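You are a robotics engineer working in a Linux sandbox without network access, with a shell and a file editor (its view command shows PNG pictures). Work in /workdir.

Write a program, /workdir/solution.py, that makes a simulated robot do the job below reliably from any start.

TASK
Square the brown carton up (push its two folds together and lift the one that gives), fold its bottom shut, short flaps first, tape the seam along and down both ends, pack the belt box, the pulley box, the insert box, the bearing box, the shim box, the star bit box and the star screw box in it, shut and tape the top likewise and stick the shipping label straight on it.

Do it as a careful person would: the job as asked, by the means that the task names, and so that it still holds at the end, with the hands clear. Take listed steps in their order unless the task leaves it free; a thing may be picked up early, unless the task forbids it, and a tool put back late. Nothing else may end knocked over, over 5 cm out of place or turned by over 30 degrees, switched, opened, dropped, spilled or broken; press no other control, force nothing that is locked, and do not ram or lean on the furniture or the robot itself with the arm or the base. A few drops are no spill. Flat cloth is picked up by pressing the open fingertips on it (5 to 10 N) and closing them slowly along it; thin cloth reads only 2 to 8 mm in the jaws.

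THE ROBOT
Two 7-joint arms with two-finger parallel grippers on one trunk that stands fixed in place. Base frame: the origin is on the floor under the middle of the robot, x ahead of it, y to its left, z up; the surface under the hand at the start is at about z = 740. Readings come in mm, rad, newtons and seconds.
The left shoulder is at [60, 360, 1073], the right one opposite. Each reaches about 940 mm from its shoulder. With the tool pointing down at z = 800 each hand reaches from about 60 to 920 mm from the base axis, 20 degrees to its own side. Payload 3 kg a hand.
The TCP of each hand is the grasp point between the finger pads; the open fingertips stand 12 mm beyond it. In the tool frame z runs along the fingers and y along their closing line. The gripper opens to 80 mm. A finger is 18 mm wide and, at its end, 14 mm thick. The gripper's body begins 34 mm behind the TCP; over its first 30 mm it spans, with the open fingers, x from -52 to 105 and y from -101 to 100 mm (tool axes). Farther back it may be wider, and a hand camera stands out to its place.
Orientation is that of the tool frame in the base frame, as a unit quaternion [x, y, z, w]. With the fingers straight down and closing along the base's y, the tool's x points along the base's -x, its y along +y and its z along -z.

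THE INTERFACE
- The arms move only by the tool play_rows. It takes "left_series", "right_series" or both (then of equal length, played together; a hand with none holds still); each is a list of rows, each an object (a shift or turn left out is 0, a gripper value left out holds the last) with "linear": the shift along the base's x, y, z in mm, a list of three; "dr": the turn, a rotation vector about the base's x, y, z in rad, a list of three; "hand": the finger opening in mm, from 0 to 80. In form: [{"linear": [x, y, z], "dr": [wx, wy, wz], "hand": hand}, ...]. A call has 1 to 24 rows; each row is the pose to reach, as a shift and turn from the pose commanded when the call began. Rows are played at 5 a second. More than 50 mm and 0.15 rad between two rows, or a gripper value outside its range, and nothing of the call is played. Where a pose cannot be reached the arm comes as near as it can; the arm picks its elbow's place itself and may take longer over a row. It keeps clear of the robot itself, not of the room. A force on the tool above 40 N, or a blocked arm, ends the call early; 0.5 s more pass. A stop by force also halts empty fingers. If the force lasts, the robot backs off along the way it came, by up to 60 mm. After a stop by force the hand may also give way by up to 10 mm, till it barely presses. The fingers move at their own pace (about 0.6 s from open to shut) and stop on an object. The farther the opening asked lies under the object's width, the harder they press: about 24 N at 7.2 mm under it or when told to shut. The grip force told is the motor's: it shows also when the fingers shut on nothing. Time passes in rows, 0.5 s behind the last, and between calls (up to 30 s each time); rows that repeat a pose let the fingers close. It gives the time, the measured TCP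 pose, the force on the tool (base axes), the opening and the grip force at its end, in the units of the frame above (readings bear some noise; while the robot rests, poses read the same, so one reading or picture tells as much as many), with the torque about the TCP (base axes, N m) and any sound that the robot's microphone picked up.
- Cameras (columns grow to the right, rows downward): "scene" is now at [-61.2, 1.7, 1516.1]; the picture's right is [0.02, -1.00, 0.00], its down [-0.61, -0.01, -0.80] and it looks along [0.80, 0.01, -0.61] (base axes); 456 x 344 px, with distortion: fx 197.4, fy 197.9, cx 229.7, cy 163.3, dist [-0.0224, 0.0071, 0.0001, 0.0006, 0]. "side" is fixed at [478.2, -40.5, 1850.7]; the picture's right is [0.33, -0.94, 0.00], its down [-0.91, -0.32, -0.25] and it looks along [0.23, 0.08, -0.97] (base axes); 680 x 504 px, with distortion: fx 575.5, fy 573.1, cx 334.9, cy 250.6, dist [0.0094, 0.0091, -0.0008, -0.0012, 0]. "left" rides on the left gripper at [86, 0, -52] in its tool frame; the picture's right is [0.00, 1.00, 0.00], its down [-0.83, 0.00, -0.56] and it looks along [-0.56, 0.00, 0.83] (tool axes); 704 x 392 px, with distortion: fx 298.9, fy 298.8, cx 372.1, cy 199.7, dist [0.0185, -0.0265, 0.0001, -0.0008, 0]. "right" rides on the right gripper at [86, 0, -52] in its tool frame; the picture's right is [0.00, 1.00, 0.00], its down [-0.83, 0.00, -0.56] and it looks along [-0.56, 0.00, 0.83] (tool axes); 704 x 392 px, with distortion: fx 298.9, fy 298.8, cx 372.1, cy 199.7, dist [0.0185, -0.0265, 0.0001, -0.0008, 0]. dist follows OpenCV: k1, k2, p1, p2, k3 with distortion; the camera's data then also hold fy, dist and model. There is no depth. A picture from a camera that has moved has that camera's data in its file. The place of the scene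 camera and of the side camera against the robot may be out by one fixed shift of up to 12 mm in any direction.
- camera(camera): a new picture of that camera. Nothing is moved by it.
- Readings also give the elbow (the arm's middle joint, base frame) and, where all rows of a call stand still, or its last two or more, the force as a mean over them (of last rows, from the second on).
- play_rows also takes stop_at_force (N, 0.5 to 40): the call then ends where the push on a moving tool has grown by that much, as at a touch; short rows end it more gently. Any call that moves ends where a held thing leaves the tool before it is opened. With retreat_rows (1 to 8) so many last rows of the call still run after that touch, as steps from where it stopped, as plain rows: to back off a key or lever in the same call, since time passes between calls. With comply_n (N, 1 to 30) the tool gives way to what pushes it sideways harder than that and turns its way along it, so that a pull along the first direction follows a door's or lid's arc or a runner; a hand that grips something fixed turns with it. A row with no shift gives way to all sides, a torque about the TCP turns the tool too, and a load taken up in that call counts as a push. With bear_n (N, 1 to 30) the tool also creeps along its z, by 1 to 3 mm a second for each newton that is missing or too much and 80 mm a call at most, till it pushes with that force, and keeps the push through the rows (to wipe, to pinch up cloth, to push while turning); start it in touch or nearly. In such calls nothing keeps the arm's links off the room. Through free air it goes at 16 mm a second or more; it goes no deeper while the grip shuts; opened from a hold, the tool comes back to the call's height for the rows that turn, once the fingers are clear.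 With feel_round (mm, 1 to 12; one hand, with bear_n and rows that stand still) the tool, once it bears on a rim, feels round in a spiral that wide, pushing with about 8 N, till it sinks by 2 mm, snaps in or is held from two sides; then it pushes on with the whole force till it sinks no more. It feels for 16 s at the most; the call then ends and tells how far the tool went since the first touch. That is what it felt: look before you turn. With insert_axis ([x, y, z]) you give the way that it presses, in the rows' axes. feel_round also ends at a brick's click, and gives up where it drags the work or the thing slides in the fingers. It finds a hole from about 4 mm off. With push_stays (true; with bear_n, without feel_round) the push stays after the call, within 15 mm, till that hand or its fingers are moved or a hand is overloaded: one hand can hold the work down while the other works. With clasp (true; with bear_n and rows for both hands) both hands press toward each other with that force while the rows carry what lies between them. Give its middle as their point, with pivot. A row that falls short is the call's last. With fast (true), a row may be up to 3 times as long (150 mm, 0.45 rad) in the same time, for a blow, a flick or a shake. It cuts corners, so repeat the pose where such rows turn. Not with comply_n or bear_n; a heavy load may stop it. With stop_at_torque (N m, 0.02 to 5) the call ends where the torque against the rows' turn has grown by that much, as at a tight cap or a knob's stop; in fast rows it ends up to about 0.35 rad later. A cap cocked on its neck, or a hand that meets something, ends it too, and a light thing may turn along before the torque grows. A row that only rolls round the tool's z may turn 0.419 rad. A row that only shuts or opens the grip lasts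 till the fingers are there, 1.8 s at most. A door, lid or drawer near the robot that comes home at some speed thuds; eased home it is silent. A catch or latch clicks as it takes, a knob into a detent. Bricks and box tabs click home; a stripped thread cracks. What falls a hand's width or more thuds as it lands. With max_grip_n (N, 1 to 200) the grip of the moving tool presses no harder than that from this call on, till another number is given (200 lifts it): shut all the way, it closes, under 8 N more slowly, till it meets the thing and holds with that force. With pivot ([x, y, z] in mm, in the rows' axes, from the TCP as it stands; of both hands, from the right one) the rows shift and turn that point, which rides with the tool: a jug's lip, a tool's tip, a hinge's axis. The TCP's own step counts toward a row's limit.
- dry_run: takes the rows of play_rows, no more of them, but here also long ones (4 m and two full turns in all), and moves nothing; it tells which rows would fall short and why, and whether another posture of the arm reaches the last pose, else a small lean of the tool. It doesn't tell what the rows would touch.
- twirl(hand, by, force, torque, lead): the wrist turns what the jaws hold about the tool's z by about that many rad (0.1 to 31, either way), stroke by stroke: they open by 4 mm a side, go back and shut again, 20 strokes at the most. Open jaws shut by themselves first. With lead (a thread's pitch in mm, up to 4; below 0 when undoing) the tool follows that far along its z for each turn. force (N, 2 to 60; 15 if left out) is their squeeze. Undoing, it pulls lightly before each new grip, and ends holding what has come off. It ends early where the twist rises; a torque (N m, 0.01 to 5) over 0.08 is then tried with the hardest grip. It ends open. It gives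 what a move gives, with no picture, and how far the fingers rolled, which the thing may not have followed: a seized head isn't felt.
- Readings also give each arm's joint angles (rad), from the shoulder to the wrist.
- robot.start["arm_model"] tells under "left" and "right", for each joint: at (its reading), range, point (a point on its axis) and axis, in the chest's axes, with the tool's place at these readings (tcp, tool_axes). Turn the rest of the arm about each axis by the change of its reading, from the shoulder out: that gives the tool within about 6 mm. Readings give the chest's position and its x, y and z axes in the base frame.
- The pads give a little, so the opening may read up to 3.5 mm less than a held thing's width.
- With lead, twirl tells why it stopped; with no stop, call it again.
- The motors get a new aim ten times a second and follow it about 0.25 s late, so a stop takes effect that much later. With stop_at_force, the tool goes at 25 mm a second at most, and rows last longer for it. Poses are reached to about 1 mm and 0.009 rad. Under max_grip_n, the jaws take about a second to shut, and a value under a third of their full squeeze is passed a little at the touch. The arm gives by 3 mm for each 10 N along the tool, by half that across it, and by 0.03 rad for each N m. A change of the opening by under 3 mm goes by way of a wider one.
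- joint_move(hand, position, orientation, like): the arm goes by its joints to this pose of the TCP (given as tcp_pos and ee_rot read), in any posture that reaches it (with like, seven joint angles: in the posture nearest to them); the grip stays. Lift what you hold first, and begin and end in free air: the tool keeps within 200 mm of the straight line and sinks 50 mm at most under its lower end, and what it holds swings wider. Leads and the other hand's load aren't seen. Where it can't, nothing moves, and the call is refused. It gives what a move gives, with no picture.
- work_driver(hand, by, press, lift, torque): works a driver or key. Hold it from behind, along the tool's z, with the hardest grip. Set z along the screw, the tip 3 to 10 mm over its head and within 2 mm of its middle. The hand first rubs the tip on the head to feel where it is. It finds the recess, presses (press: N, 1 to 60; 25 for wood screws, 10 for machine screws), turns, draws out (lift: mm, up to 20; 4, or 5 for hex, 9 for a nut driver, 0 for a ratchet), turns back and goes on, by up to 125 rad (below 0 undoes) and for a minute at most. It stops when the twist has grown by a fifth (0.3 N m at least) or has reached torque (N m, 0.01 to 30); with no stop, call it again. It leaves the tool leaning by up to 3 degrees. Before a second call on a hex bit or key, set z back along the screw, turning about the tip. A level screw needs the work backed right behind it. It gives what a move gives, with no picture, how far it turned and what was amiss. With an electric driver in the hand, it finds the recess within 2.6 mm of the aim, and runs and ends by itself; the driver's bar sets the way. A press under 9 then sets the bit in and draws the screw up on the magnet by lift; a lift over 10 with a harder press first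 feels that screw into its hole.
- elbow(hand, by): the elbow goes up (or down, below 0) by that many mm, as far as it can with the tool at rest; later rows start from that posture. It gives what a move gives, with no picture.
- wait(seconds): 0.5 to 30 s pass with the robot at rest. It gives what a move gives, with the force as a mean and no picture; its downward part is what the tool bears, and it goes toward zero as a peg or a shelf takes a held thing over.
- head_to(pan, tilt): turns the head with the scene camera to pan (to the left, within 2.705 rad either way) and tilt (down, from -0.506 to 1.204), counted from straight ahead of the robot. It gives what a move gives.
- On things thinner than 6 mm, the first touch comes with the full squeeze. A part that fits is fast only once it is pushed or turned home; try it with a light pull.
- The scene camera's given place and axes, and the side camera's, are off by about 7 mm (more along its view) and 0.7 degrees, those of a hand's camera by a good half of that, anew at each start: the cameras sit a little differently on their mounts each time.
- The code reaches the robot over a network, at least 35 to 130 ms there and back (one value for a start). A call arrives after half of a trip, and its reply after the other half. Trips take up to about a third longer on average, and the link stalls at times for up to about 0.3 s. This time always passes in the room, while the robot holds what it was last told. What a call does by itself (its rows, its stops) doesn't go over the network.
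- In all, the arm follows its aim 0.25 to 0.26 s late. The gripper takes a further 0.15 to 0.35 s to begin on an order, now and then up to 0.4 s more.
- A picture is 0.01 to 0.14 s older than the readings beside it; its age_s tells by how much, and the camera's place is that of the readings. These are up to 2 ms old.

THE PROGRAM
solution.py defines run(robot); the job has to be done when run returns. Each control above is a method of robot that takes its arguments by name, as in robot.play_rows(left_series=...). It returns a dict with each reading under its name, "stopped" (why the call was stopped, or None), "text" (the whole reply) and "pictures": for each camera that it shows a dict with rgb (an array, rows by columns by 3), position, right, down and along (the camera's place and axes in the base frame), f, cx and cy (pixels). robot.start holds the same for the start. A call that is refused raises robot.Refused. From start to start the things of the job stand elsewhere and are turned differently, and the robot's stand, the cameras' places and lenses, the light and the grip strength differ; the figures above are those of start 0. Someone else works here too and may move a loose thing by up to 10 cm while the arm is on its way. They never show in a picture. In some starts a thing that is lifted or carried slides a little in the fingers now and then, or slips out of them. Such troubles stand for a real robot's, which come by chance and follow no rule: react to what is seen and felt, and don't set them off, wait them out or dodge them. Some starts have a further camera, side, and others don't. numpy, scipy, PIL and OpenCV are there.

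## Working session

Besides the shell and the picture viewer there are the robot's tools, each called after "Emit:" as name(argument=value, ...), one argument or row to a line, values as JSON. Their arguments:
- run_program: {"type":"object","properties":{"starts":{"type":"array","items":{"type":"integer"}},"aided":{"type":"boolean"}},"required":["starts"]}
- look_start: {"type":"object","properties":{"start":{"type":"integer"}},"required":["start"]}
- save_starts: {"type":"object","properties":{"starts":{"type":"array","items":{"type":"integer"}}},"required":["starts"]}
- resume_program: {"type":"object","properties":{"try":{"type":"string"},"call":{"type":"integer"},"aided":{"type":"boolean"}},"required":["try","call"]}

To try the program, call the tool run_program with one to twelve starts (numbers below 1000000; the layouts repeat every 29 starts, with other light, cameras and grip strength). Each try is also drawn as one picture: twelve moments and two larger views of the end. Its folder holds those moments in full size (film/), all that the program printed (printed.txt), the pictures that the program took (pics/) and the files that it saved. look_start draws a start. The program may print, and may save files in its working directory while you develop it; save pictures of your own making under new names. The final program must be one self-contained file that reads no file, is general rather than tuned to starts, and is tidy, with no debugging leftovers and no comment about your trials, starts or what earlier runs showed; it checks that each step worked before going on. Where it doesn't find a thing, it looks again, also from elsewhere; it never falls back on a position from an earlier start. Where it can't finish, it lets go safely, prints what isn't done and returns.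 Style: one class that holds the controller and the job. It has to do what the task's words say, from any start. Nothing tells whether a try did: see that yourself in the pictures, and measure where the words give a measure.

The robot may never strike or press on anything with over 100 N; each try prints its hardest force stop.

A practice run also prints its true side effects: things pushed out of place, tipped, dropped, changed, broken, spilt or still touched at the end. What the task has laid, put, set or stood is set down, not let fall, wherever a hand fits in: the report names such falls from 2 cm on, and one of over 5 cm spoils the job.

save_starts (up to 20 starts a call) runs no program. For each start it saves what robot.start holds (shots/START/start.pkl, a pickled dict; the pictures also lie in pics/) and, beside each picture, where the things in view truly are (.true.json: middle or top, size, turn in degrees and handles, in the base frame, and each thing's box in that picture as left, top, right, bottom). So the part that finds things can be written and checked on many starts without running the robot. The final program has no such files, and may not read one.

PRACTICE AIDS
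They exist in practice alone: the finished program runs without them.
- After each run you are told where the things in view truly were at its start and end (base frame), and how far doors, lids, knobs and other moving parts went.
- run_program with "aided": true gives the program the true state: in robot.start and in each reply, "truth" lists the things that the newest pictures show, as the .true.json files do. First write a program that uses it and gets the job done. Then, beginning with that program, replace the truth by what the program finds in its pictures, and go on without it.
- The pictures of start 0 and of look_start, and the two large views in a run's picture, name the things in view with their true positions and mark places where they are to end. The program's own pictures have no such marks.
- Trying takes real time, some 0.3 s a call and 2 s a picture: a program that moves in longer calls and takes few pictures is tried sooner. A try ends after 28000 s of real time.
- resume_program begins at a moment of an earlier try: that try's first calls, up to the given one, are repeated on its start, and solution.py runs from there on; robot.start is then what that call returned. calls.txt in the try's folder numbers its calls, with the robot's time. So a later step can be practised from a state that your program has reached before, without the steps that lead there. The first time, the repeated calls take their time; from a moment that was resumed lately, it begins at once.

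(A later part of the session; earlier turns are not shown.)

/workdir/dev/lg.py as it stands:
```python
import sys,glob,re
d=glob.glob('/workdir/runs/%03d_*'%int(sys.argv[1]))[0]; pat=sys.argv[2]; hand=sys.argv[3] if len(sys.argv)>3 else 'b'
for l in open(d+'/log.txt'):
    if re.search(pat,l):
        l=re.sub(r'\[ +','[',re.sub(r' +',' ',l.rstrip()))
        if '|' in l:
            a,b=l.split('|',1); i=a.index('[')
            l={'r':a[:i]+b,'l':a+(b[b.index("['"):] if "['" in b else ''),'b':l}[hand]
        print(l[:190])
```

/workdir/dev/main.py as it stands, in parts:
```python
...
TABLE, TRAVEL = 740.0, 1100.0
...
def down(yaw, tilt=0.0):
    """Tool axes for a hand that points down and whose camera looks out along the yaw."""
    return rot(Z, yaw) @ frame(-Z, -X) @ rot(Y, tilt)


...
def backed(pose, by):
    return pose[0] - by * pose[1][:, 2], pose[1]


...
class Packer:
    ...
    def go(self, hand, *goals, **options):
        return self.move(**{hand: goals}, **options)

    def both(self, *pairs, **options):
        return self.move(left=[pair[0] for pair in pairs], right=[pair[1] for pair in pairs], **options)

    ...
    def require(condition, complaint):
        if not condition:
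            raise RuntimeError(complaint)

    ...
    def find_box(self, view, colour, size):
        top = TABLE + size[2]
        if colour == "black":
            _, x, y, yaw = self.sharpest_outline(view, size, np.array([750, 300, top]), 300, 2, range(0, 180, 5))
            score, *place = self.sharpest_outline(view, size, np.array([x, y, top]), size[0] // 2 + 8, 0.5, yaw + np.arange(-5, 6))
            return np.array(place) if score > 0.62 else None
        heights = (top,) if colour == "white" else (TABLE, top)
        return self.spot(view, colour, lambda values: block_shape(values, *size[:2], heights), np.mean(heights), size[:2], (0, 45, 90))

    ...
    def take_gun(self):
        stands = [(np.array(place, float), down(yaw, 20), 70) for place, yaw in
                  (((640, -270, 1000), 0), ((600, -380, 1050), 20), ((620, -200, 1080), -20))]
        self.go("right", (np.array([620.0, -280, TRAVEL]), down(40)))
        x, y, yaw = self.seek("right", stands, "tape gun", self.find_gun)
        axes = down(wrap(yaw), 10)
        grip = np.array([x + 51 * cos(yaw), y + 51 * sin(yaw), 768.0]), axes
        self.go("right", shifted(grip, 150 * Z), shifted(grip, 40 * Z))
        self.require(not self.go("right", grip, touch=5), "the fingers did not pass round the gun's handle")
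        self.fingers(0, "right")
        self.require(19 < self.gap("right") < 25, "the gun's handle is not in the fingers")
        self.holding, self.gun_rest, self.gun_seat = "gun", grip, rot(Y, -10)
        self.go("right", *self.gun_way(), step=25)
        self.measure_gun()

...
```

```bash
cd /workdir && sed -n 760,1060p dev/main.py; cat dev/tail.py dev/mk.py
```

```text
        so its head stays on the table till it is tipped up and on edge."""
        position, axes = self.gun_rest
        rear, left, _ = (axes @ rot(Y, -10)).T
        tipped = [(position + rise, rot(left, pitch) @ rot(rear, -roll) @ axes)
                  for rise, pitch, roll in (((-15, 0, 122), 28, 40), ((-25, 0, 260), 40, 62))]
        return tipped + [(np.array([700.0, -270, 1140]), self.gun_pose((0, 0), 90)[1])]

    def return_gun(self):
        way = self.gun_way()
        self.go("right", way[2], way[1], shifted(way[0], 15 * Z), shifted(self.gun_rest, 15 * Z))
        self.go("right", shifted(self.gun_rest, -3 * Z), step=4, touch=4)
        self.fingers(60, "right")
        self.holding = None
        self.rise("right")

    def measure_gun(self):
        """Finds how the gun sits in the fingers: the handle's two edges in the picture meet where it points."""
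        view = self.look("right")
        mask = cv2.morphologyEx((colour_map(view, "handle") > 0.5).astype(np.uint8), cv2.MORPH_OPEN, np.ones((15, 15)))
        _, labels, stats, _ = cv2.connectedComponentsWithStats(mask[20:250])
        self.require(len(stats) > 1 and stats[1:, cv2.CC_STAT_AREA].max() > 10000, "the gun's handle is not before the camera")
        handle = labels == 1 + np.argmax(stats[1:, cv2.CC_STAT_AREA])
        planes = []
        for columns in (np.argmax(handle, axis=1), handle.shape[1] - 1 - np.argmax(handle[:, ::-1], axis=1)):
            edge = np.c_[columns, np.arange(20, 250)].astype(np.float32)
            dx, dy, x, y = cv2.fitLine(edge, cv2.DIST_WELSCH, 0, 0.01, 0.01).ravel()
            planes.append(view["lens"].T @ np.cross((x, y, 1), (dx, dy, 0)))
        rear = self.pose("right")[1].T @ self.camera_pose(view)[1] @ np.cross(*planes)
        rear *= np.sign(rear[0]) / np.linalg.norm(rear)
        self.require(rear[0] > cos(25), "the gun has turned in the fingers")
        self.gun_seat = frame(np.cross(rear, Y) / np.linalg.norm(np.cross(rear, Y)), rear)

    def gun_pose(self, spot, lean):
        """The pose that puts the roller's axle at spot (along the seam, over the shut face), the handle leaning by lean."""
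        axis, side = self.t * cos(lean) - Z * sin(lean), self.t * sin(lean) + Z * cos(lean)
        position = self.at(spot[0], 0, self.face + spot[1]) - self.gun_length * axis + 37 * side
        return position, np.c_[-axis, side, np.cross(side, axis)] @ self.gun_seat.T

    def lead_roller(self, *stages):
        """Leads the roller through stages of (spot, lean), notes whether tape is running, and gives the force on it."""
        poses = [self.gun_pose(*stage) for stage in stages]
        for first in range(len(poses)):
            self.go("right", *poses[first:first + 1] * (4 if first == len(poses) - 1 else 1), step=6, turn=4)
            self.taping = (self.taping or self.heard("rip")) and (self.heard("snap, rip") or not self.heard("snap"))
        return (self.force("right") - self.gun_load) @ np.c_[self.t, Z]

    def roll(self, spot, facing, force):
        """Rolls on to spot, where the carton faces that way, and corrects the path till the roller bears with this force.

        The gun points at the carton, so that the force does not prise the fingers open."""
        normal = np.array([cos(facing), sin(facing)])
        self.roller = spot, facing
        for _ in range(10):
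            felt = self.lead_roller((spot + self.roller_shift - 0.42 * force * normal, 170 - facing))
            excess = felt @ normal - force
            if -0.25 * force < excess < 0.6 * force:
                return
            self.roller_shift += normal * np.clip(0.4 * excess, -3, 4)
            self.require(np.abs(self.roller_shift).max() < 15, "the roller lost the carton")

    def fingertips(self, along, across, push, tilt):
        """Poses over a spot of the shut face, by height, in which the hand leans away from push."""
        finger = push * sin(tilt) - Z * cos(tilt)
        return lambda height: (self.at(along, across, self.face + height) - FINGERTIP * finger, frame(finger, -push))

    def start_tape(self):
        """Presses the tape's end on the far wall and rolls it up over the edge."""
        self.go("right", self.gun_pose((165, 45), 86), self.gun_pose((142, -37), 77))
        self.measure_gun()
        self.wait(2)
        self.gun_load, self.roller = self.force("right"), ((126, -37), 0)
        along, seated = 134.0, self.gap("right")
        while not self.taping and along > 100 and self.gap("right") < seated + 3:
            along -= 1.5
            self.require(self.lead_roller(((along, -37), 77))[0] < 12, "the gun met something at the far end")
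        self.lead_roller(*[((along - inward, height), lean) for inward, height, lean in
                           ((1, -28, 69), (2, -18, 62), (3, -3, 60), (5, 7, 62), (10, 14, 70), (17, 15, 80))])
        self.require(self.taping, "the tape did not stick to the far end")
        return along - 17

    def tape_seam(self):
        """Draws tape up the far end, along the seam and down the near end while the left hand keeps the flaps flat."""
        seam = self.fingertips(-20, 0, self.t, 30)
        self.go("left", (*seam(105), 70), seam(55))
        self.go("left", seam(12), (*seam(9), 30), seam(0), step=6)
        self.press("left", 15)
        self.gun_length, self.roller_shift = 179.0, np.zeros(2)
        edge = self.start_tape()
        for along in (edge, edge - 20, 55):
            self.roll((along, 13), 90, 10)
        self.measure_gun()
        self.roll((55, 13), 90, 10)

        side = self.fingertips(0, 64, -self.s, 35)
        self.go("left", seam(30), shifted(seam(55), 100 * self.s - 40 * self.t), (*shifted(side(50), 56 * self.s), 80), side(20))
        self.go("left", side(-1), step=5)
        self.press("left", 15)
        for along, force in ((10, 11), (-40, 11), (-80, 11), (-97, 8)):
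            self.roll((along, 13), 90, force)
        self.gun_length, self.roller_shift = self.gun_length + self.roller_shift[1], np.array([-5.0, 0.0])
        self.lead_roller(((-122, 10), 80), ((-131, 6), 35), ((-135, -11), -10))
        for height in (-11, -11, -26, -42):
            self.roll((-125.5, height), 180, 8)
        self.require(self.taping, "the tape parted on the way")
        self.cut_tape()

    def cut_tape(self):
        """Tips the blade into the tape where the roller stands, and takes both hands off the carton."""
        spot, facing = self.roller
        spot, normal = spot + self.roller_shift, np.array([cos(facing), sin(facing)])
        for lean, depth in ((20, 3), (35, 3), (44, 3), (50, 4), (55, 4), (58, 6), (61, 9)):
            if self.taping and facing == 180:
                self.lead_roller((spot - depth * normal, lean))
        self.go("right", shifted(self.aim["right"], 70 * np.c_[self.t, Z] @ normal), step=6)
        self.go("left", shifted(self.aim["left"], (0, 40, 60)), shifted(self.aim["left"], (0, 80, 160)))
        self.go("right", self.gun_pose((spot[0] + 60 * normal[0], 110), 80))
        self.roller, self.taping = None, False

    def seal(self):
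        self.take_gun()
        self.tape_seam()
        self.return_gun()
        self.flaps[:] = 90
        self.watch()
        self.require(min(self.flaps[2:]) > 75, "the tape does not hold the flaps")

    # ----- turning over -----

    def clasp(self, centre, axes, tilt, gap):
        """Poses in which the open fingertips of both hands lie on the long walls."""
        _, s, up = axes.T
        poses = []
        for out in (s, -s):
            finger, flank = -out * cos(tilt) - up * sin(tilt), up * cos(tilt) - out * sin(tilt)
            tip = centre + out * (HALF_SHORT + BOARD + gap) + FINGER_HALF_WIDTH * np.sign(tilt) * (up - flank)
            poses.append((tip - FINGERTIP * finger, frame(finger, -flank), 80))
        return poses

    def squeeze(self):
        line = self.pose("left")[0] - self.pose("right")[0]
        return (self.force("left") - self.force("right")) @ line / np.linalg.norm(line) / 2

    def turn_over(self):
        centre, axes = self.at(0, 0, self.face - 75), rot(Z, self.yaw)
        wide = self.clasp(centre, axes, 35, 30)
        self.both([shifted(pose, 130 * Z) for pose in wide], wide)
        for gap in range(2, -13, -2):
            self.both(*[self.clasp(centre, axes, 35, gap)] * 3, step=8)
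            if self.squeeze() > 8:
                break
        self.require(self.squeeze() > 8, "the carton is not between the hands")
        self.holding = "clasped carton"

        def carry(*stages, step=25):
            poses = [self.clasp(np.array(place, float), rot(Z, yaw) @ rot(Y, pitch), tilt, gap) for place, yaw, pitch, tilt in stages]
            self.both(*poses, poses[-1], poses[-1], step=step)
            self.require(self.squeeze() > 3, "the carton slipped from between the hands")

        carry((centre + 30 * Z, self.yaw, 0, 35), ((650, -10, 930), -12, 0, 18), ((610, 0, 950), 0, 0, 0))
        carry(*[((610, 0, 950), 0, pitch, 0) for pitch in (45, 90, 135, 180)])
        carry(((650, -10, 900), -10, 180, -12), ((660, -10, 830), -17, 180, -20))
        carry(((660, -10, TABLE + 75), -17, 180, -20), step=4)
        self.set_carton(660, -10, -17)
        self.both([shifted(self.aim[hand], 25 * side * self.s) for hand, side in zip(HANDS, (1, -1))], step=8)
        self.holding = None
        self.both([shifted(self.aim[hand], (-40, 60 * side, 200)) for hand, side in zip(HANDS, (1, -1))],
                  *[self.clasp(np.array([610.0, 0, 1050]), rot(Y, pitch), 0, 90) for pitch in (135, 45, 0)])
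        self.hinge, self.face, self.flaps = HINGE_UPRIGHT, FACE_UPRIGHT, np.zeros(4)
        self.watch()

    # ----- packing -----

    @staticmethod
    def box_grip(place, size, offset, tilt, depth):
        """The easiest grip on a box that the left arm reaches: pose, tilt and the width between the fingers."""
        choices = []
        for quarter in range(4):
            yaw, width = wrap(place[2] + 90 * quarter, -90), size[1 - quarter % 2]
            for more, lean in ((0, 0), (0, 8), (0, -8), (8, 0)):
                axes = down(yaw) @ rot(X, lean) @ rot(Y, tilt + more)
                position = np.array([place[0], place[1], TABLE + size[2] - depth]) - offset * down(yaw)[:, 0]
                reach = np.linalg.norm(position - WRIST * axes[:, 2] - LEFT_SHOULDER)
                if -215 < yaw < 30 and width <= 72:
                    cost = width + abs(lean) + more + abs(yaw + 90) / 20 + 10 * max(reach - WRIST_REACH, 0)
                    choices.append((cost, (position, axes), tilt + more, width))
        return min(choices, key=lambda choice: choice[0])[1:]

    def pack(self, name, colour, size, across, tilt, depth):
        side = int(np.sign(across))
        stands = [(np.array(place, float), down(yaw, lean), 80) for place, yaw, lean in
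                  (((740, 340, 1030), -90, 25), ((640, 400, 1000), 0, 10), ((700, 200, 1080), -90, 20))]
        place = self.seek("left", stands, name, lambda view: self.find_box(view, colour, size))
        for _ in range(3):
            grip, _, width = self.box_grip(place, size, abs(across) - 30, tilt, depth)
            seen = self.seek("left", [(*shifted(grip, 110 * Z), 80)] + stands, name, lambda view: self.find_box(view, colour, size))
            place, moved = seen, np.linalg.norm(seen[:2] - place[:2])
            if moved < 15:
                break
        grip, tilt, width = self.box_grip(place, size, abs(across) - 30, tilt, depth)
        self.go("left", (*shifted(grip, 100 * Z), min(width + 20, 80)), shifted(grip, 35 * Z))
        self.require(not self.go("left", grip, touch=5), "the fingers did not pass round the " + name)
        self.fingers(0, "left")
        self.require(abs(self.gap("left") - width + 1) < 4, "the %s is not in the fingers" % name)
        self.holding = name

        def inside(height):
            return self.at(0, 30 * side, height), down(self.yaw - 90 * side, tilt)

        midway = np.array([630.0, 150, 990]), down(-90 if side > 0 else -30, tilt)
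        level = self.stacks[side] + size[2] - depth
        self.go("left", shifted(grip, (-20, 0, 200)), midway, inside(980), inside(900))
        self.require(not self.go("left", inside(level + 15), touch=3), "the %s met something on its way in" % name)
        self.go("left", inside(level - 5), step=3, touch=2)
        self.require(abs(self.gap("left") - width + 1) < 4, "the %s slipped out of the fingers" % name)
        self.fingers(min(width + 16, 80), "left")
        self.holding = None
        self.stacks[side] += size[2]
        self.go("left", inside(980), midway)

    # ----- label -----

    def stick_label(self):
        """Takes the label by its overhanging end and lays it, far end first, along the right flap."""
        stands = [(np.array(place, float), down(yaw, 20), 54) for place, yaw in
                  (((760, -350, 1030), 90), ((680, -400, 1030), 0), ((640, -300, 1100), 0))]
        x, y, yaw = self.seek("right", stands, "shipping label", self.find_label)
        ahead, left, _ = rot(Z, wrap(yaw, 0, 180)).T
        finger = ahead * cos(38) - Z * sin(38)
        grip = np.array([x, y, LABEL_HEIGHT + 1]) - 19 * ahead - 33 * finger, frame(finger, -left)
        self.go("right", (grip[0] - 120 * ahead + 165 * Z, down(wrap(yaw, 0, 180) + 90), 54),
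                shifted(grip, 65 * Z - 80 * ahead), shifted(grip, -40 * ahead))
        self.go("right", grip, step=8)
        self.fingers(0, "right")
        self.holding = "label"
        self.go("right", shifted(grip, 85 * Z - 50 * ahead), step=8)
        self.require(self.gap("right") > 0.15, "the label is not in the fingers")

        def laying(dip, height):
            finger = self.t * cos(dip) - Z * sin(dip)
            return self.at(52 - np.sqrt(76 ** 2 - height ** 2), -38, self.face + 3 + height) - 33 * finger, frame(finger, -self.s)

        self.go("right", (np.array([660.0, -250, 1000]), grip[1]), shifted(laying(35, 54), 50 * Z))
        side = self.fingertips(30, 66, -self.s, 50)
        self.go("left", (*shifted(side(120), 150 * self.s), 60), side(33))
        self.go("left", side(8), step=5)
        self.press("left", 12)
        self.go("right", *[laying(*stage) for stage in ((35, 54), (38, 45), (45, 35), (52, 22), (60, 10), (65, 2))], step=4, turn=3)
        self.fingers(16, "right")
        self.holding = None
        self.go("right", shifted(backed(self.aim["right"], 50), -15 * self.t), step=5)
        self.go("left", shifted(self.aim["left"], 60 * Z + 40 * self.s), shifted(self.aim["left"], 160 * Z + 100 * self.s))
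        for along in (38, 0, -38):
            tips = self.at(along, -38, self.face + FINGERTIP), down(self.yaw + 90)
            self.go("right", (*shifted(tips, 30 * Z), 0), shifted(tips, 2 * Z))
            self.press("right", 8)
            self.go("right", shifted(tips, 30 * Z))
        self.rise("right", height=1000)
        self.watch()

    # ----- the job -----

    def let_go(self):
        """Sets down whatever is held and lifts the hands clear."""
        if self.roller:
            self.cut_tape()
        if self.holding == "gun":
            self.return_gun()
        self.holding = None
        self.both([backed(self.aim[hand], 30) for hand in HANDS])
        self.rise(*HANDS)

    def steps(self):
        shut = [("short flaps", self.shut_short_flaps), ("long flaps", self.shut_long_flaps), ("tape", self.seal)]
        return ([("opening the flat carton", self.open_carton), ("squaring the carton up", self.stand_carton)]
                + [("the bottom's " + name, step) for name, step in shut]
                + [("turning the carton over", self.turn_over), ("opening the top", self.open_top)]
                + [("packing the " + box[0], lambda box=box: self.pack(*box)) for box in BOXES]
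                + [("the top's " + name, step) for name, step in shut]
                + [("the label", self.stick_label)])

    def work(self):
        steps = self.steps()
        for index, (_, step) in enumerate(steps):
            try:
                step()
            except (RuntimeError, self.robot.Refused) as error:
                try:
                    self.let_go()
                except (RuntimeError, self.robot.Refused):
                    pass
                print("Stopped because %s. Not done: %s." % (error, ", ".join(name for name, _ in steps[index:])))
                return
        print("The carton is packed, taped and labelled.")


def run(robot):
    Packer(robot).work()


# ---------------- development tail ----------------
import pickle, time, traceback
np.set_printoptions(precision=1, suppress=True, linewidth=200)
class Proxy:
    def __init__(s, r): s.r = r; s.start = r.start; s.Refused = r.Refused; s.n = 0; s.truth = {}; s.last = None; s.log = open('log.txt', 'w')
    def __getattr__(s, k):
        def f(**a):
            o = getattr(s.r, k)(**a); s.n += 1
            if k == 'camera':
                s.last = o['pictures'][a['camera']]; s.truth.update({t['name']: t for t in o.get('truth', [])}); s.now = {t['name']: t for t in o.get('truth', [])}
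            else:
                ex = [l for l in o['text'].split('\n') if not l.startswith(('t:', 'left_', 'right_', 'chest', 'head', 'left joints', 'right joints', 'stops so far', 'hardest press'))]
                import inspect
                fr = [x for x in inspect.stack(0) if x.function not in ('f', 'play', 'move', 'go', 'both', 'fingers', 'wait', 'rise', 'carry', 'swing', 'lead_roller')][0]
                s.log.write('%d %s:%d t%.0f ' % (s.n + BASE, fr.function, fr.lineno, o['t']) + ' | '.join('%s F%s g%.1f' % (np.array(o[h + '_tcp_pos']), np.array(o.get(h + '_mean force', o[h + '_contact_force'])), o[h + '_finger_gap']) for h in HANDS) + ' Tz%.2f %s\n' % ((np.array(o['right_torque']) @ Rotation.from_quat(o['right_ee_rot']).as_matrix())[2], ex or '')); s.log.flush()
                ex = [l for l in ex if not l.startswith(('heard: rip', 'heard: snap')) and not ('stop_at_force' in a and l.startswith('stopped'))]
                if ex: print('  #%d %s:%d' % (s.n + BASE, fr.function, fr.lineno), str(ex)[:260])
            return o
        return f
class Dev(Packer):
    k = 0
    def look(s, hand):
        v = super().look(hand); s.k += 1; v['k'] = s.k
        pickle.dump(dict(picture=s.robot.last, hand=hand, pose=s.pose(hand), gap=s.gap(hand), truth=s.robot.now, white=dict(s.white), mounts=s.mounts, stage=s.stage,
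                         state=dict(lying=s.lying, centre=s.centre, yaw=s.yaw, flaps=s.flaps.copy(), hinge=s.hinge, face=s.face)), open('v%03d.pkl' % s.k, 'wb'))
        return v
    def true(s):
        if not s.robot.truth: return {}
        s.robot.truth = {}
        s.robot.camera(camera='side'); return s.robot.truth
    def say(s, *a):
        if VERBOSE: print(*a)
        print(*a, file=s.robot.log)
    def match_lying(s, views, calibrate=False):
        m = super().match_lying(views, calibrate); T = s.true(); k = T.get('brown carton inside'); e = ''
        if k:
            w = T.get('brown carton left wall') or T.get('brown carton right wall'); c = T.get('brown carton')
            p = c['centre'][:2] if c else np.array(k['top'][:2]) + 45 * np.array([-sin(k['yaw']), cos(k['yaw'])])
            tr = np.r_[p, k['yaw'], w['now']]; e = 'err %s' % (s.lying - tr)
            if USE_TRUTH: s.lying = tr; m = 1 + m
        s.say('  lying v%d' % views[-1]['k'], s.lying, e, 'm%.2f' % m, s.mounts.ravel() if calibrate else ''); return m
    def match_standing(s, views):
        m = super().match_standing(views); T = s.true(); k = T.get('brown carton inside'); e = ''
        if k:
            end = 'bottom' if s.hinge == HINGE_INVERTED else 'top'
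            fl = [T.get('brown carton %s %s flap' % (n, end), {}).get('now', np.nan) for n in (('left', 'right', 'back', 'front') if end == 'bottom' else ('right', 'left', 'back', 'front'))]
            tr = np.r_[k['top'][:2], wrap(k['yaw'], -10, 180)]; e = 'err %s true %s' % (np.r_[s.centre[:2], s.yaw] - tr, np.array(fl))
            if USE_TRUTH: s.set_carton(*tr); s.flaps = np.where(np.isnan(fl), s.flaps, fl); m = 1 + m
        s.say('  stand v%d' % views[-1]['k'], np.r_[s.centre[:2], s.yaw], s.flaps, e, 'm%.2f' % m); return m
    def cmp(s, name, r, views, conv, period):
        k = s.robot.truth.get(name); e = ''
        if k:
            tr = conv(k); e = 'err %s' % (None if r is None else np.r_[r[:2] - tr[:2], wrap(r[2] - tr[2], 0, period)])
            if USE_TRUTH: r = tr
        s.say('  %s v%d' % (name, views['k']), r, e, 'm%.2f' % s.score); return r
    def find_gun(s, views):
        return s.cmp('red tape gun', super().find_gun(views), views, lambda k: np.r_[np.array(k['centre'][:2]) + (rot(Z, k['yaw'] - 2) @ (-87, -20.3, 0))[:2], k['yaw']], 360)
    def find_label(s, views):
        return s.cmp('shipping label', super().find_label(views), views, lambda k: np.r_[k['centre'][:2], k['yaw'] + 90], 180)
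    def find_box(s, views, colour, size, *a):
        return s.cmp([b[0] for b in BOXES if b[1] == colour][0], super().find_box(views, colour, size, *a), views, lambda k: np.r_[k['centre'][:2], k['yaw']], 90 if size[0] == size[1] else 180)
    def measure_gun(s):
        super().measure_gun(); r=s.gun_seat[:,0]; k=s.true().get('red tape gun')
        s.say('  seat droop %.1f twist %.1f'%(10-np.degrees(np.arcsin(r[2])),np.degrees(np.arcsin(r[1]))), (np.array(k['centre'])-s.pose('right')[0])@s.pose('right')[1]@s.gun_seat if k else '')
    def steps(s):
        def wrapped(i, name, step):
            def f():
                s.stage = i; st = {k: v for k, v in vars(s).items() if k not in ('robot', 'reading')}
                pickle.dump(st, open('state%02d.pkl' % i, 'wb'))
                print('%d@%d' % (i, s.robot.n + BASE), end='\n' if VERBOSE else ' '); print('== %d %s' % (i, name), file=s.robot.log)
                try: step()
                except Exception as e:
                    print('FAIL', name, repr(e), [(x.name, x.lineno) for x in traceback.extract_tb(e.__traceback__)][1:], '#%d' % (s.robot.n + BASE)); raise
            return name, f
        return [wrapped(i, *x) for i, x in enumerate(super().steps()) if FIRST <= i <= LAST]
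def run(robot):
    p = Dev(Proxy(robot))
    if STATE: vars(p).update(pickle.loads(STATE))
    p.work()
    pickle.dump({k: v for k, v in vars(p).items() if k not in ('robot', 'reading')}, open('state%02d.pkl' % (LAST + 1), 'wb')); print('%d@%d' % (LAST + 1, p.robot.n + BASE))
"""mk.py [truth] [quiet] [first=RUN:STEP] [last=N] [final] [extra=file]"""
import sys,glob,pickle,re
a=dict((x.split('=')+[1])[:2] for x in sys.argv[1:])
src=open('/workdir/dev/main.py').read()
if 'final' not in a:
    st=b''; first=0; base=0
    if 'first' in a:
        r,first=map(int,a['first'].split(':')); d=glob.glob('/workdir/runs/%03d_*'%r)[0]
        st=open(d+'/state%02d.pkl'%first,'rb').read()
        base=int(re.search(r'(?<!\d)%d@(\d+)'%first,open(d+'/printed.txt').read()).group(1)); print('resume',d.split('/')[-1],base)
    src+='\nUSE_TRUTH=%s; VERBOSE=%s; FIRST=%d; LAST=%d; BASE=%d; STATE=%r\n'%('truth' in a,'quiet' not in a,first,int(a.get('last',99)),base,st)+open('/workdir/dev/tail.py').read()
    if 'extra' in a: src+=open(a['extra']).read()
open('/workdir/solution.py','w').write(src); compile(src,'s','exec')
```

```bash
cd /workdir && python3 - <<'E'
s=open('dev/main.py').read()
s=s.replace('''        side = int(np.sign(across))
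        stands = [''','''        side = int(np.sign(across))
        self.go("right", (np.array([560.0, -400, TRAVEL]), down(40)))
        stands = [''')
s=s.replace("if score > 0.62 else None","if score > 0.7 else None")
open('dev/main.py','w').write(s)
E
python3 dev/mk.py first=73:7
```

```text
resume 073_start7 266
```

Emit:
resume_program(
  try="073_start7",
  call=266,
  aided=true,
)

```text
start 7: the program ran to its end; ended at 695 s after 89 calls; force stops 0; side effects: none; picture: runs/074_start7/film.png
truly, at the start (base frame, mm): brown carton middle [725.0, 130.0, 742.0], turned -90.0 degrees; belt box middle [710.0, 320.0, 754.0], turned -92.0 degrees; brown carton inside top [680.0, 130.0, 823.0], turned -90.0 degrees; pulley box middle [800.0, 310.0, 755.0], turned -86.0 degrees; insert box middle [625.0, 315.0, 751.0], turned -87.0 degrees; bearing box middle [640.0, 415.0, 754.0], turned -95.0 degrees; shim box middle [885.0, 340.0, 750.0], turned -88.0 degrees; star bit box middle [805.0, 415.0, 750.0], turned -94.0 degrees; star screw box middle [725.0, 420.0, 751.0], turned -84.0 degrees; shipping label middle [845.0, -380.0, 815.0], turned -90.0 degrees; brown carton back bottom flap middle [634.0, -30.0, 751.0], turned to 0.0 degrees (shut 90.0, open 0.0); brown carton back wall middle [725.0, -30.0, 751.0], turned to 178.0 degrees (shut 90.0, open 0.0); red tape gun middle [744.0, -241.0, 769.0], turned 2.0 degrees; brown carton back top flap middle [816.0, -30.0, 751.0], turned to 0.0 degrees (shut 90.0, open 0.0); brown carton front bottom flap middle [634.0, 130.0, 742.0], turned to 0.0 degrees (shut 90.0, open 0.0); brown carton left bottom flap middle [638.0, 160.0, 748.0], turned to 0.0 degrees (shut 90.0, open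 0.0)
truly, at the end (base frame, mm): brown carton middle [643.0, -88.0, 792.0], turned 162.0 degrees; belt box middle [658.0, -34.0, 758.0], turned 72.0 degrees; brown carton inside top [668.0, -10.0, 748.0], turned 162.0 degrees; pulley box middle [679.0, 31.0, 758.0], turned -108.0 degrees; insert box middle [654.0, -44.0, 782.0], turned 73.0 degrees; bearing box middle [679.0, 31.0, 787.0], turned -107.0 degrees; shim box middle [654.0, -45.0, 803.0], turned 162.0 degrees; star bit box middle [805.0, 415.0, 750.0], turned -94.0 degrees; star screw box middle [725.0, 420.0, 751.0], turned -84.0 degrees; shipping label middle [845.0, -380.0, 815.0], turned -90.0 degrees; brown carton front top flap middle [633.0, -118.0, 869.0], turned to -51.1 degrees (shut 90.0, open 0.0); brown carton back top flap middle [697.0, 100.0, 869.0], turned to -50.9 degrees (shut 90.0, open 0.0); red tape gun middle [745.0, -241.0, 769.0], turned 2.0 degrees
truly, parts that move: brown carton back bottom flap turns from 90 (shut) to 0 (open) degrees: 0 at the start, 0 to 90.1 on the way, 90 at the end; brown carton back wall turns from 90 (shut) to 0 (open) degrees: 178 at the start, 92.3 to 178 on the way, 92.4 at the end; brown carton back top flap turns from 90 (shut) to 0 (open) degrees: 0 at the start, -87.5 to 1.3 on the way, -50.9 at the end; brown carton front bottom flap turns from 90 (shut) to 0 (open) degrees: 0 at the start, 0 to 90.1 on the way, 90 at the end; brown carton left bottom flap turns from 90 (shut) to 0 (open) degrees: 0 at the start, 0 to 89.8 on the way, 89.7 at the end; brown carton right bottom flap turns from 90 (shut) to 0 (open) degrees: 89.8 at the start, 89.7 to 89.8 on the way, 89.7 at the end; brown carton right wall turns from 90 (shut) to 0 (open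) degrees: 87.7 at the start, 87.6 to 87.7 on the way, 87.6 at the end; brown carton right top flap turns from 90 (shut) to 0 (open) degrees: -0 at the start, -98.4 to -0 on the way, -58.1 at the end
7@266
  belt box v39 [710.  320.5  88. ] err [0.  0.5 0. ] m0.81
  belt box v40 [711. 321.  88.] err [1. 1. 0.] m0.88
8@282
  pulley box v41 [800.6 309.9  93.9] err [ 0.6 -0.1 -0.1] m1.00
  pulley box v42 [801.1 310.9  94. ] err [1.1 0.9 0. ] m1.00
9@297
  insert box v43 [625.3 315.2  92.8] err [ 0.3  0.2 -0.2] m1.00
  insert box v44 [626.  315.   92.8] err [ 1.   0.  -0.2] m1.00
10@313
  bearing box v45 [641.7 415.3 265.4] err [1.7 0.3 0.4] m0.78
  bearing box v46 [641.1 415.4  84.6] err [ 1.1  0.4 -0.4] m1.00
11@328
  shim box v47 [884.5 339.8  92.4] err [-0.5 -0.2  0.4] m1.00
  shim box v48 [885.4 339.6  92.3] err [ 0.4 -0.4  0.3] m0.78
12@344
  star bit box v49 [806.1 414.9  86. ] err [ 1.1 -0.1  0. ] m1.00
  star bit box v50 [806.1 415.4  85.9] err [ 1.1  0.4 -0.1] m1.00
FAIL packing the star bit box RuntimeError('the fingers did not pass round the star bit box') [('<lambda>', 1037), ('pack', 961), ('require', 279)] #353
Stopped because the fingers did not pass round the star bit box. Not done: packing the star bit box, packing the star screw box, the top's short flaps, the top's long flaps, the top's tape, the label.
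100@355
```

```bash
cd /workdir && python3 dev/lg.py 74 'pack' l | tail -30; grep -n "box" dev/job.py | head -40
```

```text
309 pack:971 t604 [654.6 -37.1 898.9] F[0.7 0.7 0. ] g41.6 
310 pack:972 t608 [655.9 -37.4 804.4] F[0.3 0.2 -0.4] g41.6 
311 pack:973 t610 [655.6 -38.7 787.8] F[0.6 0.7 0.7] g41.6 
312 pack:975 t612 [655.6 -38.7 787.8] F[-0.1 0.1 0.2] g58.1 
313 pack:978 t616 [630.5 150.6 991.2] F[1. -0.1 -0.2] g58.1 
== 10 packing the bearing box
314 pack:949 t617 [630.4 150.2 991.2] F[-0.1 0.1 0. ] g58.1 
321 pack:960 t625 [639.6 401.7 798.7] F[-0.1 -0.2 0.4] g63.9 
322 pack:961 t627 [640. 402.5 760.3] F[-0.6 -0.7 0.6] g63.9 
323 pack:962 t629 [640. 402.4 760.3] F[-0. 0.1 0. ] g43.9 
324 pack:971 t634 [680.3 22.7 902.5] F[-0.6 0.3 -0.5] g43.9 
325 pack:972 t639 [677.6 20.9 814. ] F[-0.3 -0.1 -0.9] g43.9 
326 pack:973 t642 [675.7 19.7 793.8] F[-0.2 0.8 -0.2] g43.9 
327 pack:975 t643 [675.7 19.7 793.7] F[-0. -0.1 0. ] g59.8 
328 pack:978 t646 [626.6 152. 992. ] F[-0.2 0.5 -0.5] g59.8 
== 11 packing the shim box
329 pack:949 t647 [626.7 151.7 991.8] F[-0.2 0. -0.2] g59.8 
336 pack:960 t656 [877.8 339.7 794. ] F[-0.3 0.5 0.3] g79.9 
337 pack:961 t658 [877.2 339.7 758.4] F[0.2 -0.4 0.6] g79.9 
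338 pack:962 t660 [877.2 339.7 758.4] F[-0.1 0.2 0.1] g57.8 
339 pack:971 t665 [640.9 160.6 988.6] F[0.6 0.1 -0.8] g57.8 
340 pack:971 t669 [656.3 -39.5 900.5] F[-0.4 -0.6 1.2] g57.8 
341 pack:972 t672 [657.6 -35.7 827.7] F[-0.3 -0.6 -0.5] g57.8 
342 pack:973 t675 [656.4 -37.4 811.9] F[-0.4 0.1 -0.2] g57.8 
343 pack:975 t676 [656.4 -37.4 811.9] F[-0.1 0.2 0.3] g73.3 
344 pack:978 t680 [628.7 149.4 987.4] F[0.6 0.3 -0.2] g73.3 
== 12 packing the star bit box
345 pack:949 t681 [628.5 148.9 987.4] F[0. 0.1 0.1] g73.3 
352 pack:960 t689 [805.1 404.9 790. ] F[-0.2 -0.3 0.8] g47.6 
353 pack:961 t692 [805.8 404.3 754.8] F[0.7 0.3 -0.2] g47.6 
179:        PL=(('belt box',80,44,28,-32,30,0),('pulley box',54,54,30,44,30,0),('insert box',62,42,22,-36,25,4),('bearing box',44,44,28,42,25,6),('shim box',58,38,20,-37,25,3),('star bit box',70,28,20,38,25,3),('star screw box',52,34,22,-37,25,5))
```

View /workdir/runs/074_start7/film.png

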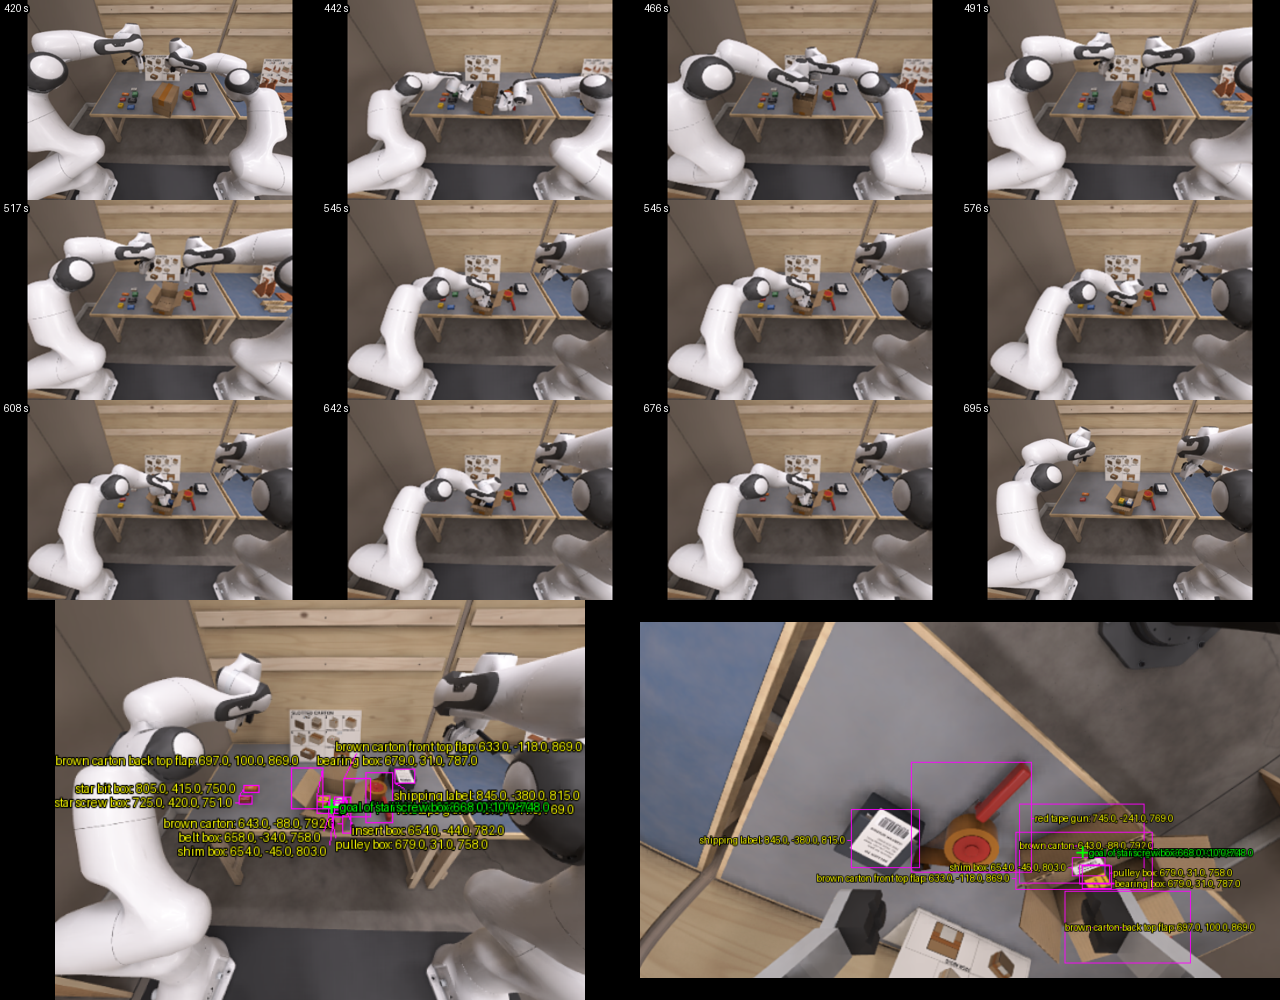

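```bash
cd /workdir && python3 - <<'E'
s=open('dev/main.py').read()
s=s.replace('''    def both(self, *pairs, **options):''','''    def reach(self, hand, goal, force=5.0):
        """Feels its way to a pose; tells whether it got there, or as good as there."""
        if self.go(hand, goal, touch=force):
            self.go(hand, backed(self.aim[hand], 2))
        return np.linalg.norm(self.aim[hand][0] - goal[0]) < 6

    def both(self, *pairs, **options):''')
s=s.replace('''self.require(not self.go("left", grip, touch=5), "the fingers did not pass round the " + name)''','''self.require(self.reach("left", grip), "the fingers did not pass round the " + name)''')
s=s.replace('''self.require(not self.go("right", grip, touch=5), "the fingers did not pass round the gun's handle")''','''self.require(self.reach("right", grip), "the fingers did not pass round the gun's handle")''')
open('dev/main.py','w').write(s)
E
python3 dev/mk.py first=74:12
```

```text
resume 074_start7 344
```

Emit:
resume_program(
  try="074_start7",
  call=344,
  aided=true,
)

```text
start 7: the program ran to its end; ended at 1052 s after 209 calls; force stops 1, the hardest at 40 N; side effects: none; picture: runs/075_start7/film.png
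truly, at the start (base frame, mm): brown carton middle [725.0, 130.0, 742.0], turned -90.0 degrees; belt box middle [710.0, 320.0, 754.0], turned -92.0 degrees; brown carton inside top [680.0, 130.0, 823.0], turned -90.0 degrees; pulley box middle [800.0, 310.0, 755.0], turned -86.0 degrees; insert box middle [625.0, 315.0, 751.0], turned -87.0 degrees; bearing box middle [640.0, 415.0, 754.0], turned -95.0 degrees; shim box middle [885.0, 340.0, 750.0], turned -88.0 degrees; star bit box middle [805.0, 415.0, 750.0], turned -94.0 degrees; star screw box middle [725.0, 420.0, 751.0], turned -84.0 degrees; shipping label middle [845.0, -380.0, 815.0], turned -90.0 degrees; brown carton back bottom flap middle [634.0, -30.0, 751.0], turned to 0.0 degrees (shut 90.0, open 0.0); brown carton back wall middle [725.0, -30.0, 751.0], turned to 178.0 degrees (shut 90.0, open 0.0); red tape gun middle [744.0, -241.0, 769.0], turned 2.0 degrees; brown carton back top flap middle [816.0, -30.0, 751.0], turned to 0.0 degrees (shut 90.0, open 0.0); brown carton front bottom flap middle [634.0, 130.0, 742.0], turned to 0.0 degrees (shut 90.0, open 0.0); brown carton left bottom flap middle [638.0, 160.0, 748.0], turned to 0.0 degrees (shut 90.0, open 0.0)
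truly, at the end (base frame, mm): brown carton middle [643.0, -86.0, 792.0], turned 163.0 degrees; shipping label middle [650.0, -42.0, 845.0], turned -107.0 degrees; brown carton back top flap middle [673.0, 33.0, 843.0], turned to 89.9 degrees (shut 90.0, open 0.0); brown carton front top flap middle [655.0, -48.0, 843.0], turned to 90.0 degrees (shut 90.0, open 0.0); brown carton right top flap middle [597.0, 15.0, 839.0], turned to 89.7 degrees (shut 90.0, open 0.0); brown carton back wall middle [685.0, 72.0, 792.0], turned to 92.4 degrees (shut 90.0, open 0.0); brown carton left top flap middle [732.0, -30.0, 839.0], turned to 89.7 degrees (shut 90.0, open 0.0); brown carton left wall middle [771.0, -40.0, 792.0], turned to 87.6 degrees (shut 90.0, open 0.0); brown carton right wall middle [558.0, 26.0, 792.0], turned to 87.6 degrees (shut 90.0, open 0.0); red tape gun middle [746.0, -241.0, 769.0], turned 1.0 degrees; label feeder middle [871.0, -380.0, 777.0], turned -90.0 degrees
truly, parts that move: brown carton back bottom flap turns from 90 (shut) to 0 (open) degrees: 0 at the start, 0 to 90 on the way, 90 at the end; brown carton back wall turns from 90 (shut) to 0 (open) degrees: 178 at the start, 92.4 to 178 on the way, 92.4 at the end; brown carton back top flap turns from 90 (shut) to 0 (open) degrees: 0 at the start, -51.1 to 90.3 on the way, 89.9 at the end; brown carton front bottom flap turns from 90 (shut) to 0 (open) degrees: 0 at the start, 0 to 90 on the way, 90 at the end; brown carton left bottom flap turns from 90 (shut) to 0 (open) degrees: 0 at the start, 0 to 89.7 on the way, 89.7 at the end; brown carton front top flap turns from 90 (shut) to 0 (open) degrees: -51.2 at the start, -51.2 to 90.3 on the way, 90 at the end; brown carton left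 top flap turns from 90 (shut) to 0 (open) degrees: -20.3 at the start, -20.3 to 95.2 on the way, 89.7 at the end; brown carton right top flap turns from 90 (shut) to 0 (open) degrees: -58.1 at the start, -58.1 to 97.3 on the way, 89.7 at the end
12@344
  star bit box v49 [806.  415.1  86. ] err [1.  0.1 0. ] m1.00
  star bit box v50 [806.1 415.6  85.8] err [ 1.1  0.6 -0.2] m1.00
13@360
  star screw box v51 [726.2 420.   96. ] err [ 1.2 -0.   0. ] m1.00
  star screw box v52 [726.4 420.8  95.7] err [ 1.4  0.8 -0.3] m1.00
14@376
  stand v54 [665.7  -9.4 -18.1] [-55.3 -17.9 -52.7 -53.2] err [-2.3  0.6 -0.1] true [-58.1 -20.2 -50.9 -51.1] m0.60
  stand v56 [662.9  -6.9 -18.2] [ 62.1  56.6 -50.7 -51.1] err [-3.1  1.1 -0.2] true [ 57.   56.2 -50.9 -51. ] m0.66
15@394
  stand v58 [662.7  -8.6 -18.1] [112.  112.   60.9  58.1] err [-3.3  1.4 -0.1] true [88.8 88.8 51.3 50.8] m0.88
16@415
  red tape gun v59 [ 656.9 -260.8    1.7] err [-1.1  0.5 -0.3] m0.98
  seat droop -0.3 twist -0.0 [-37.2  17.1  -0.6]
  seat droop 0.5 twist -0.1 [-37.2  17.9  -1.1]
  seat droop 0.5 twist -0.1 [-38.8  17.3  -1.1]
  stand v64 [663.8  -7.8 -17.3] [ 88.9 122.   96.3 111.3] err [-3.2  1.2 -0.3] true [89.8 89.8 90.1 90.1] m0.88
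17@505
  shipping label v65 [ 845.1 -379.5   -0.1] err [ 0.1  0.5 -0.1] m0.96
  stand v67 [664.2  -7.6 -17.4] [120.9 122.   96.4  95.7] err [-3.8  0.4 -0.4] true [89.7 89.7 89.9 90. ] m0.86
The carton is packed, taped and labelled.
100@553
```

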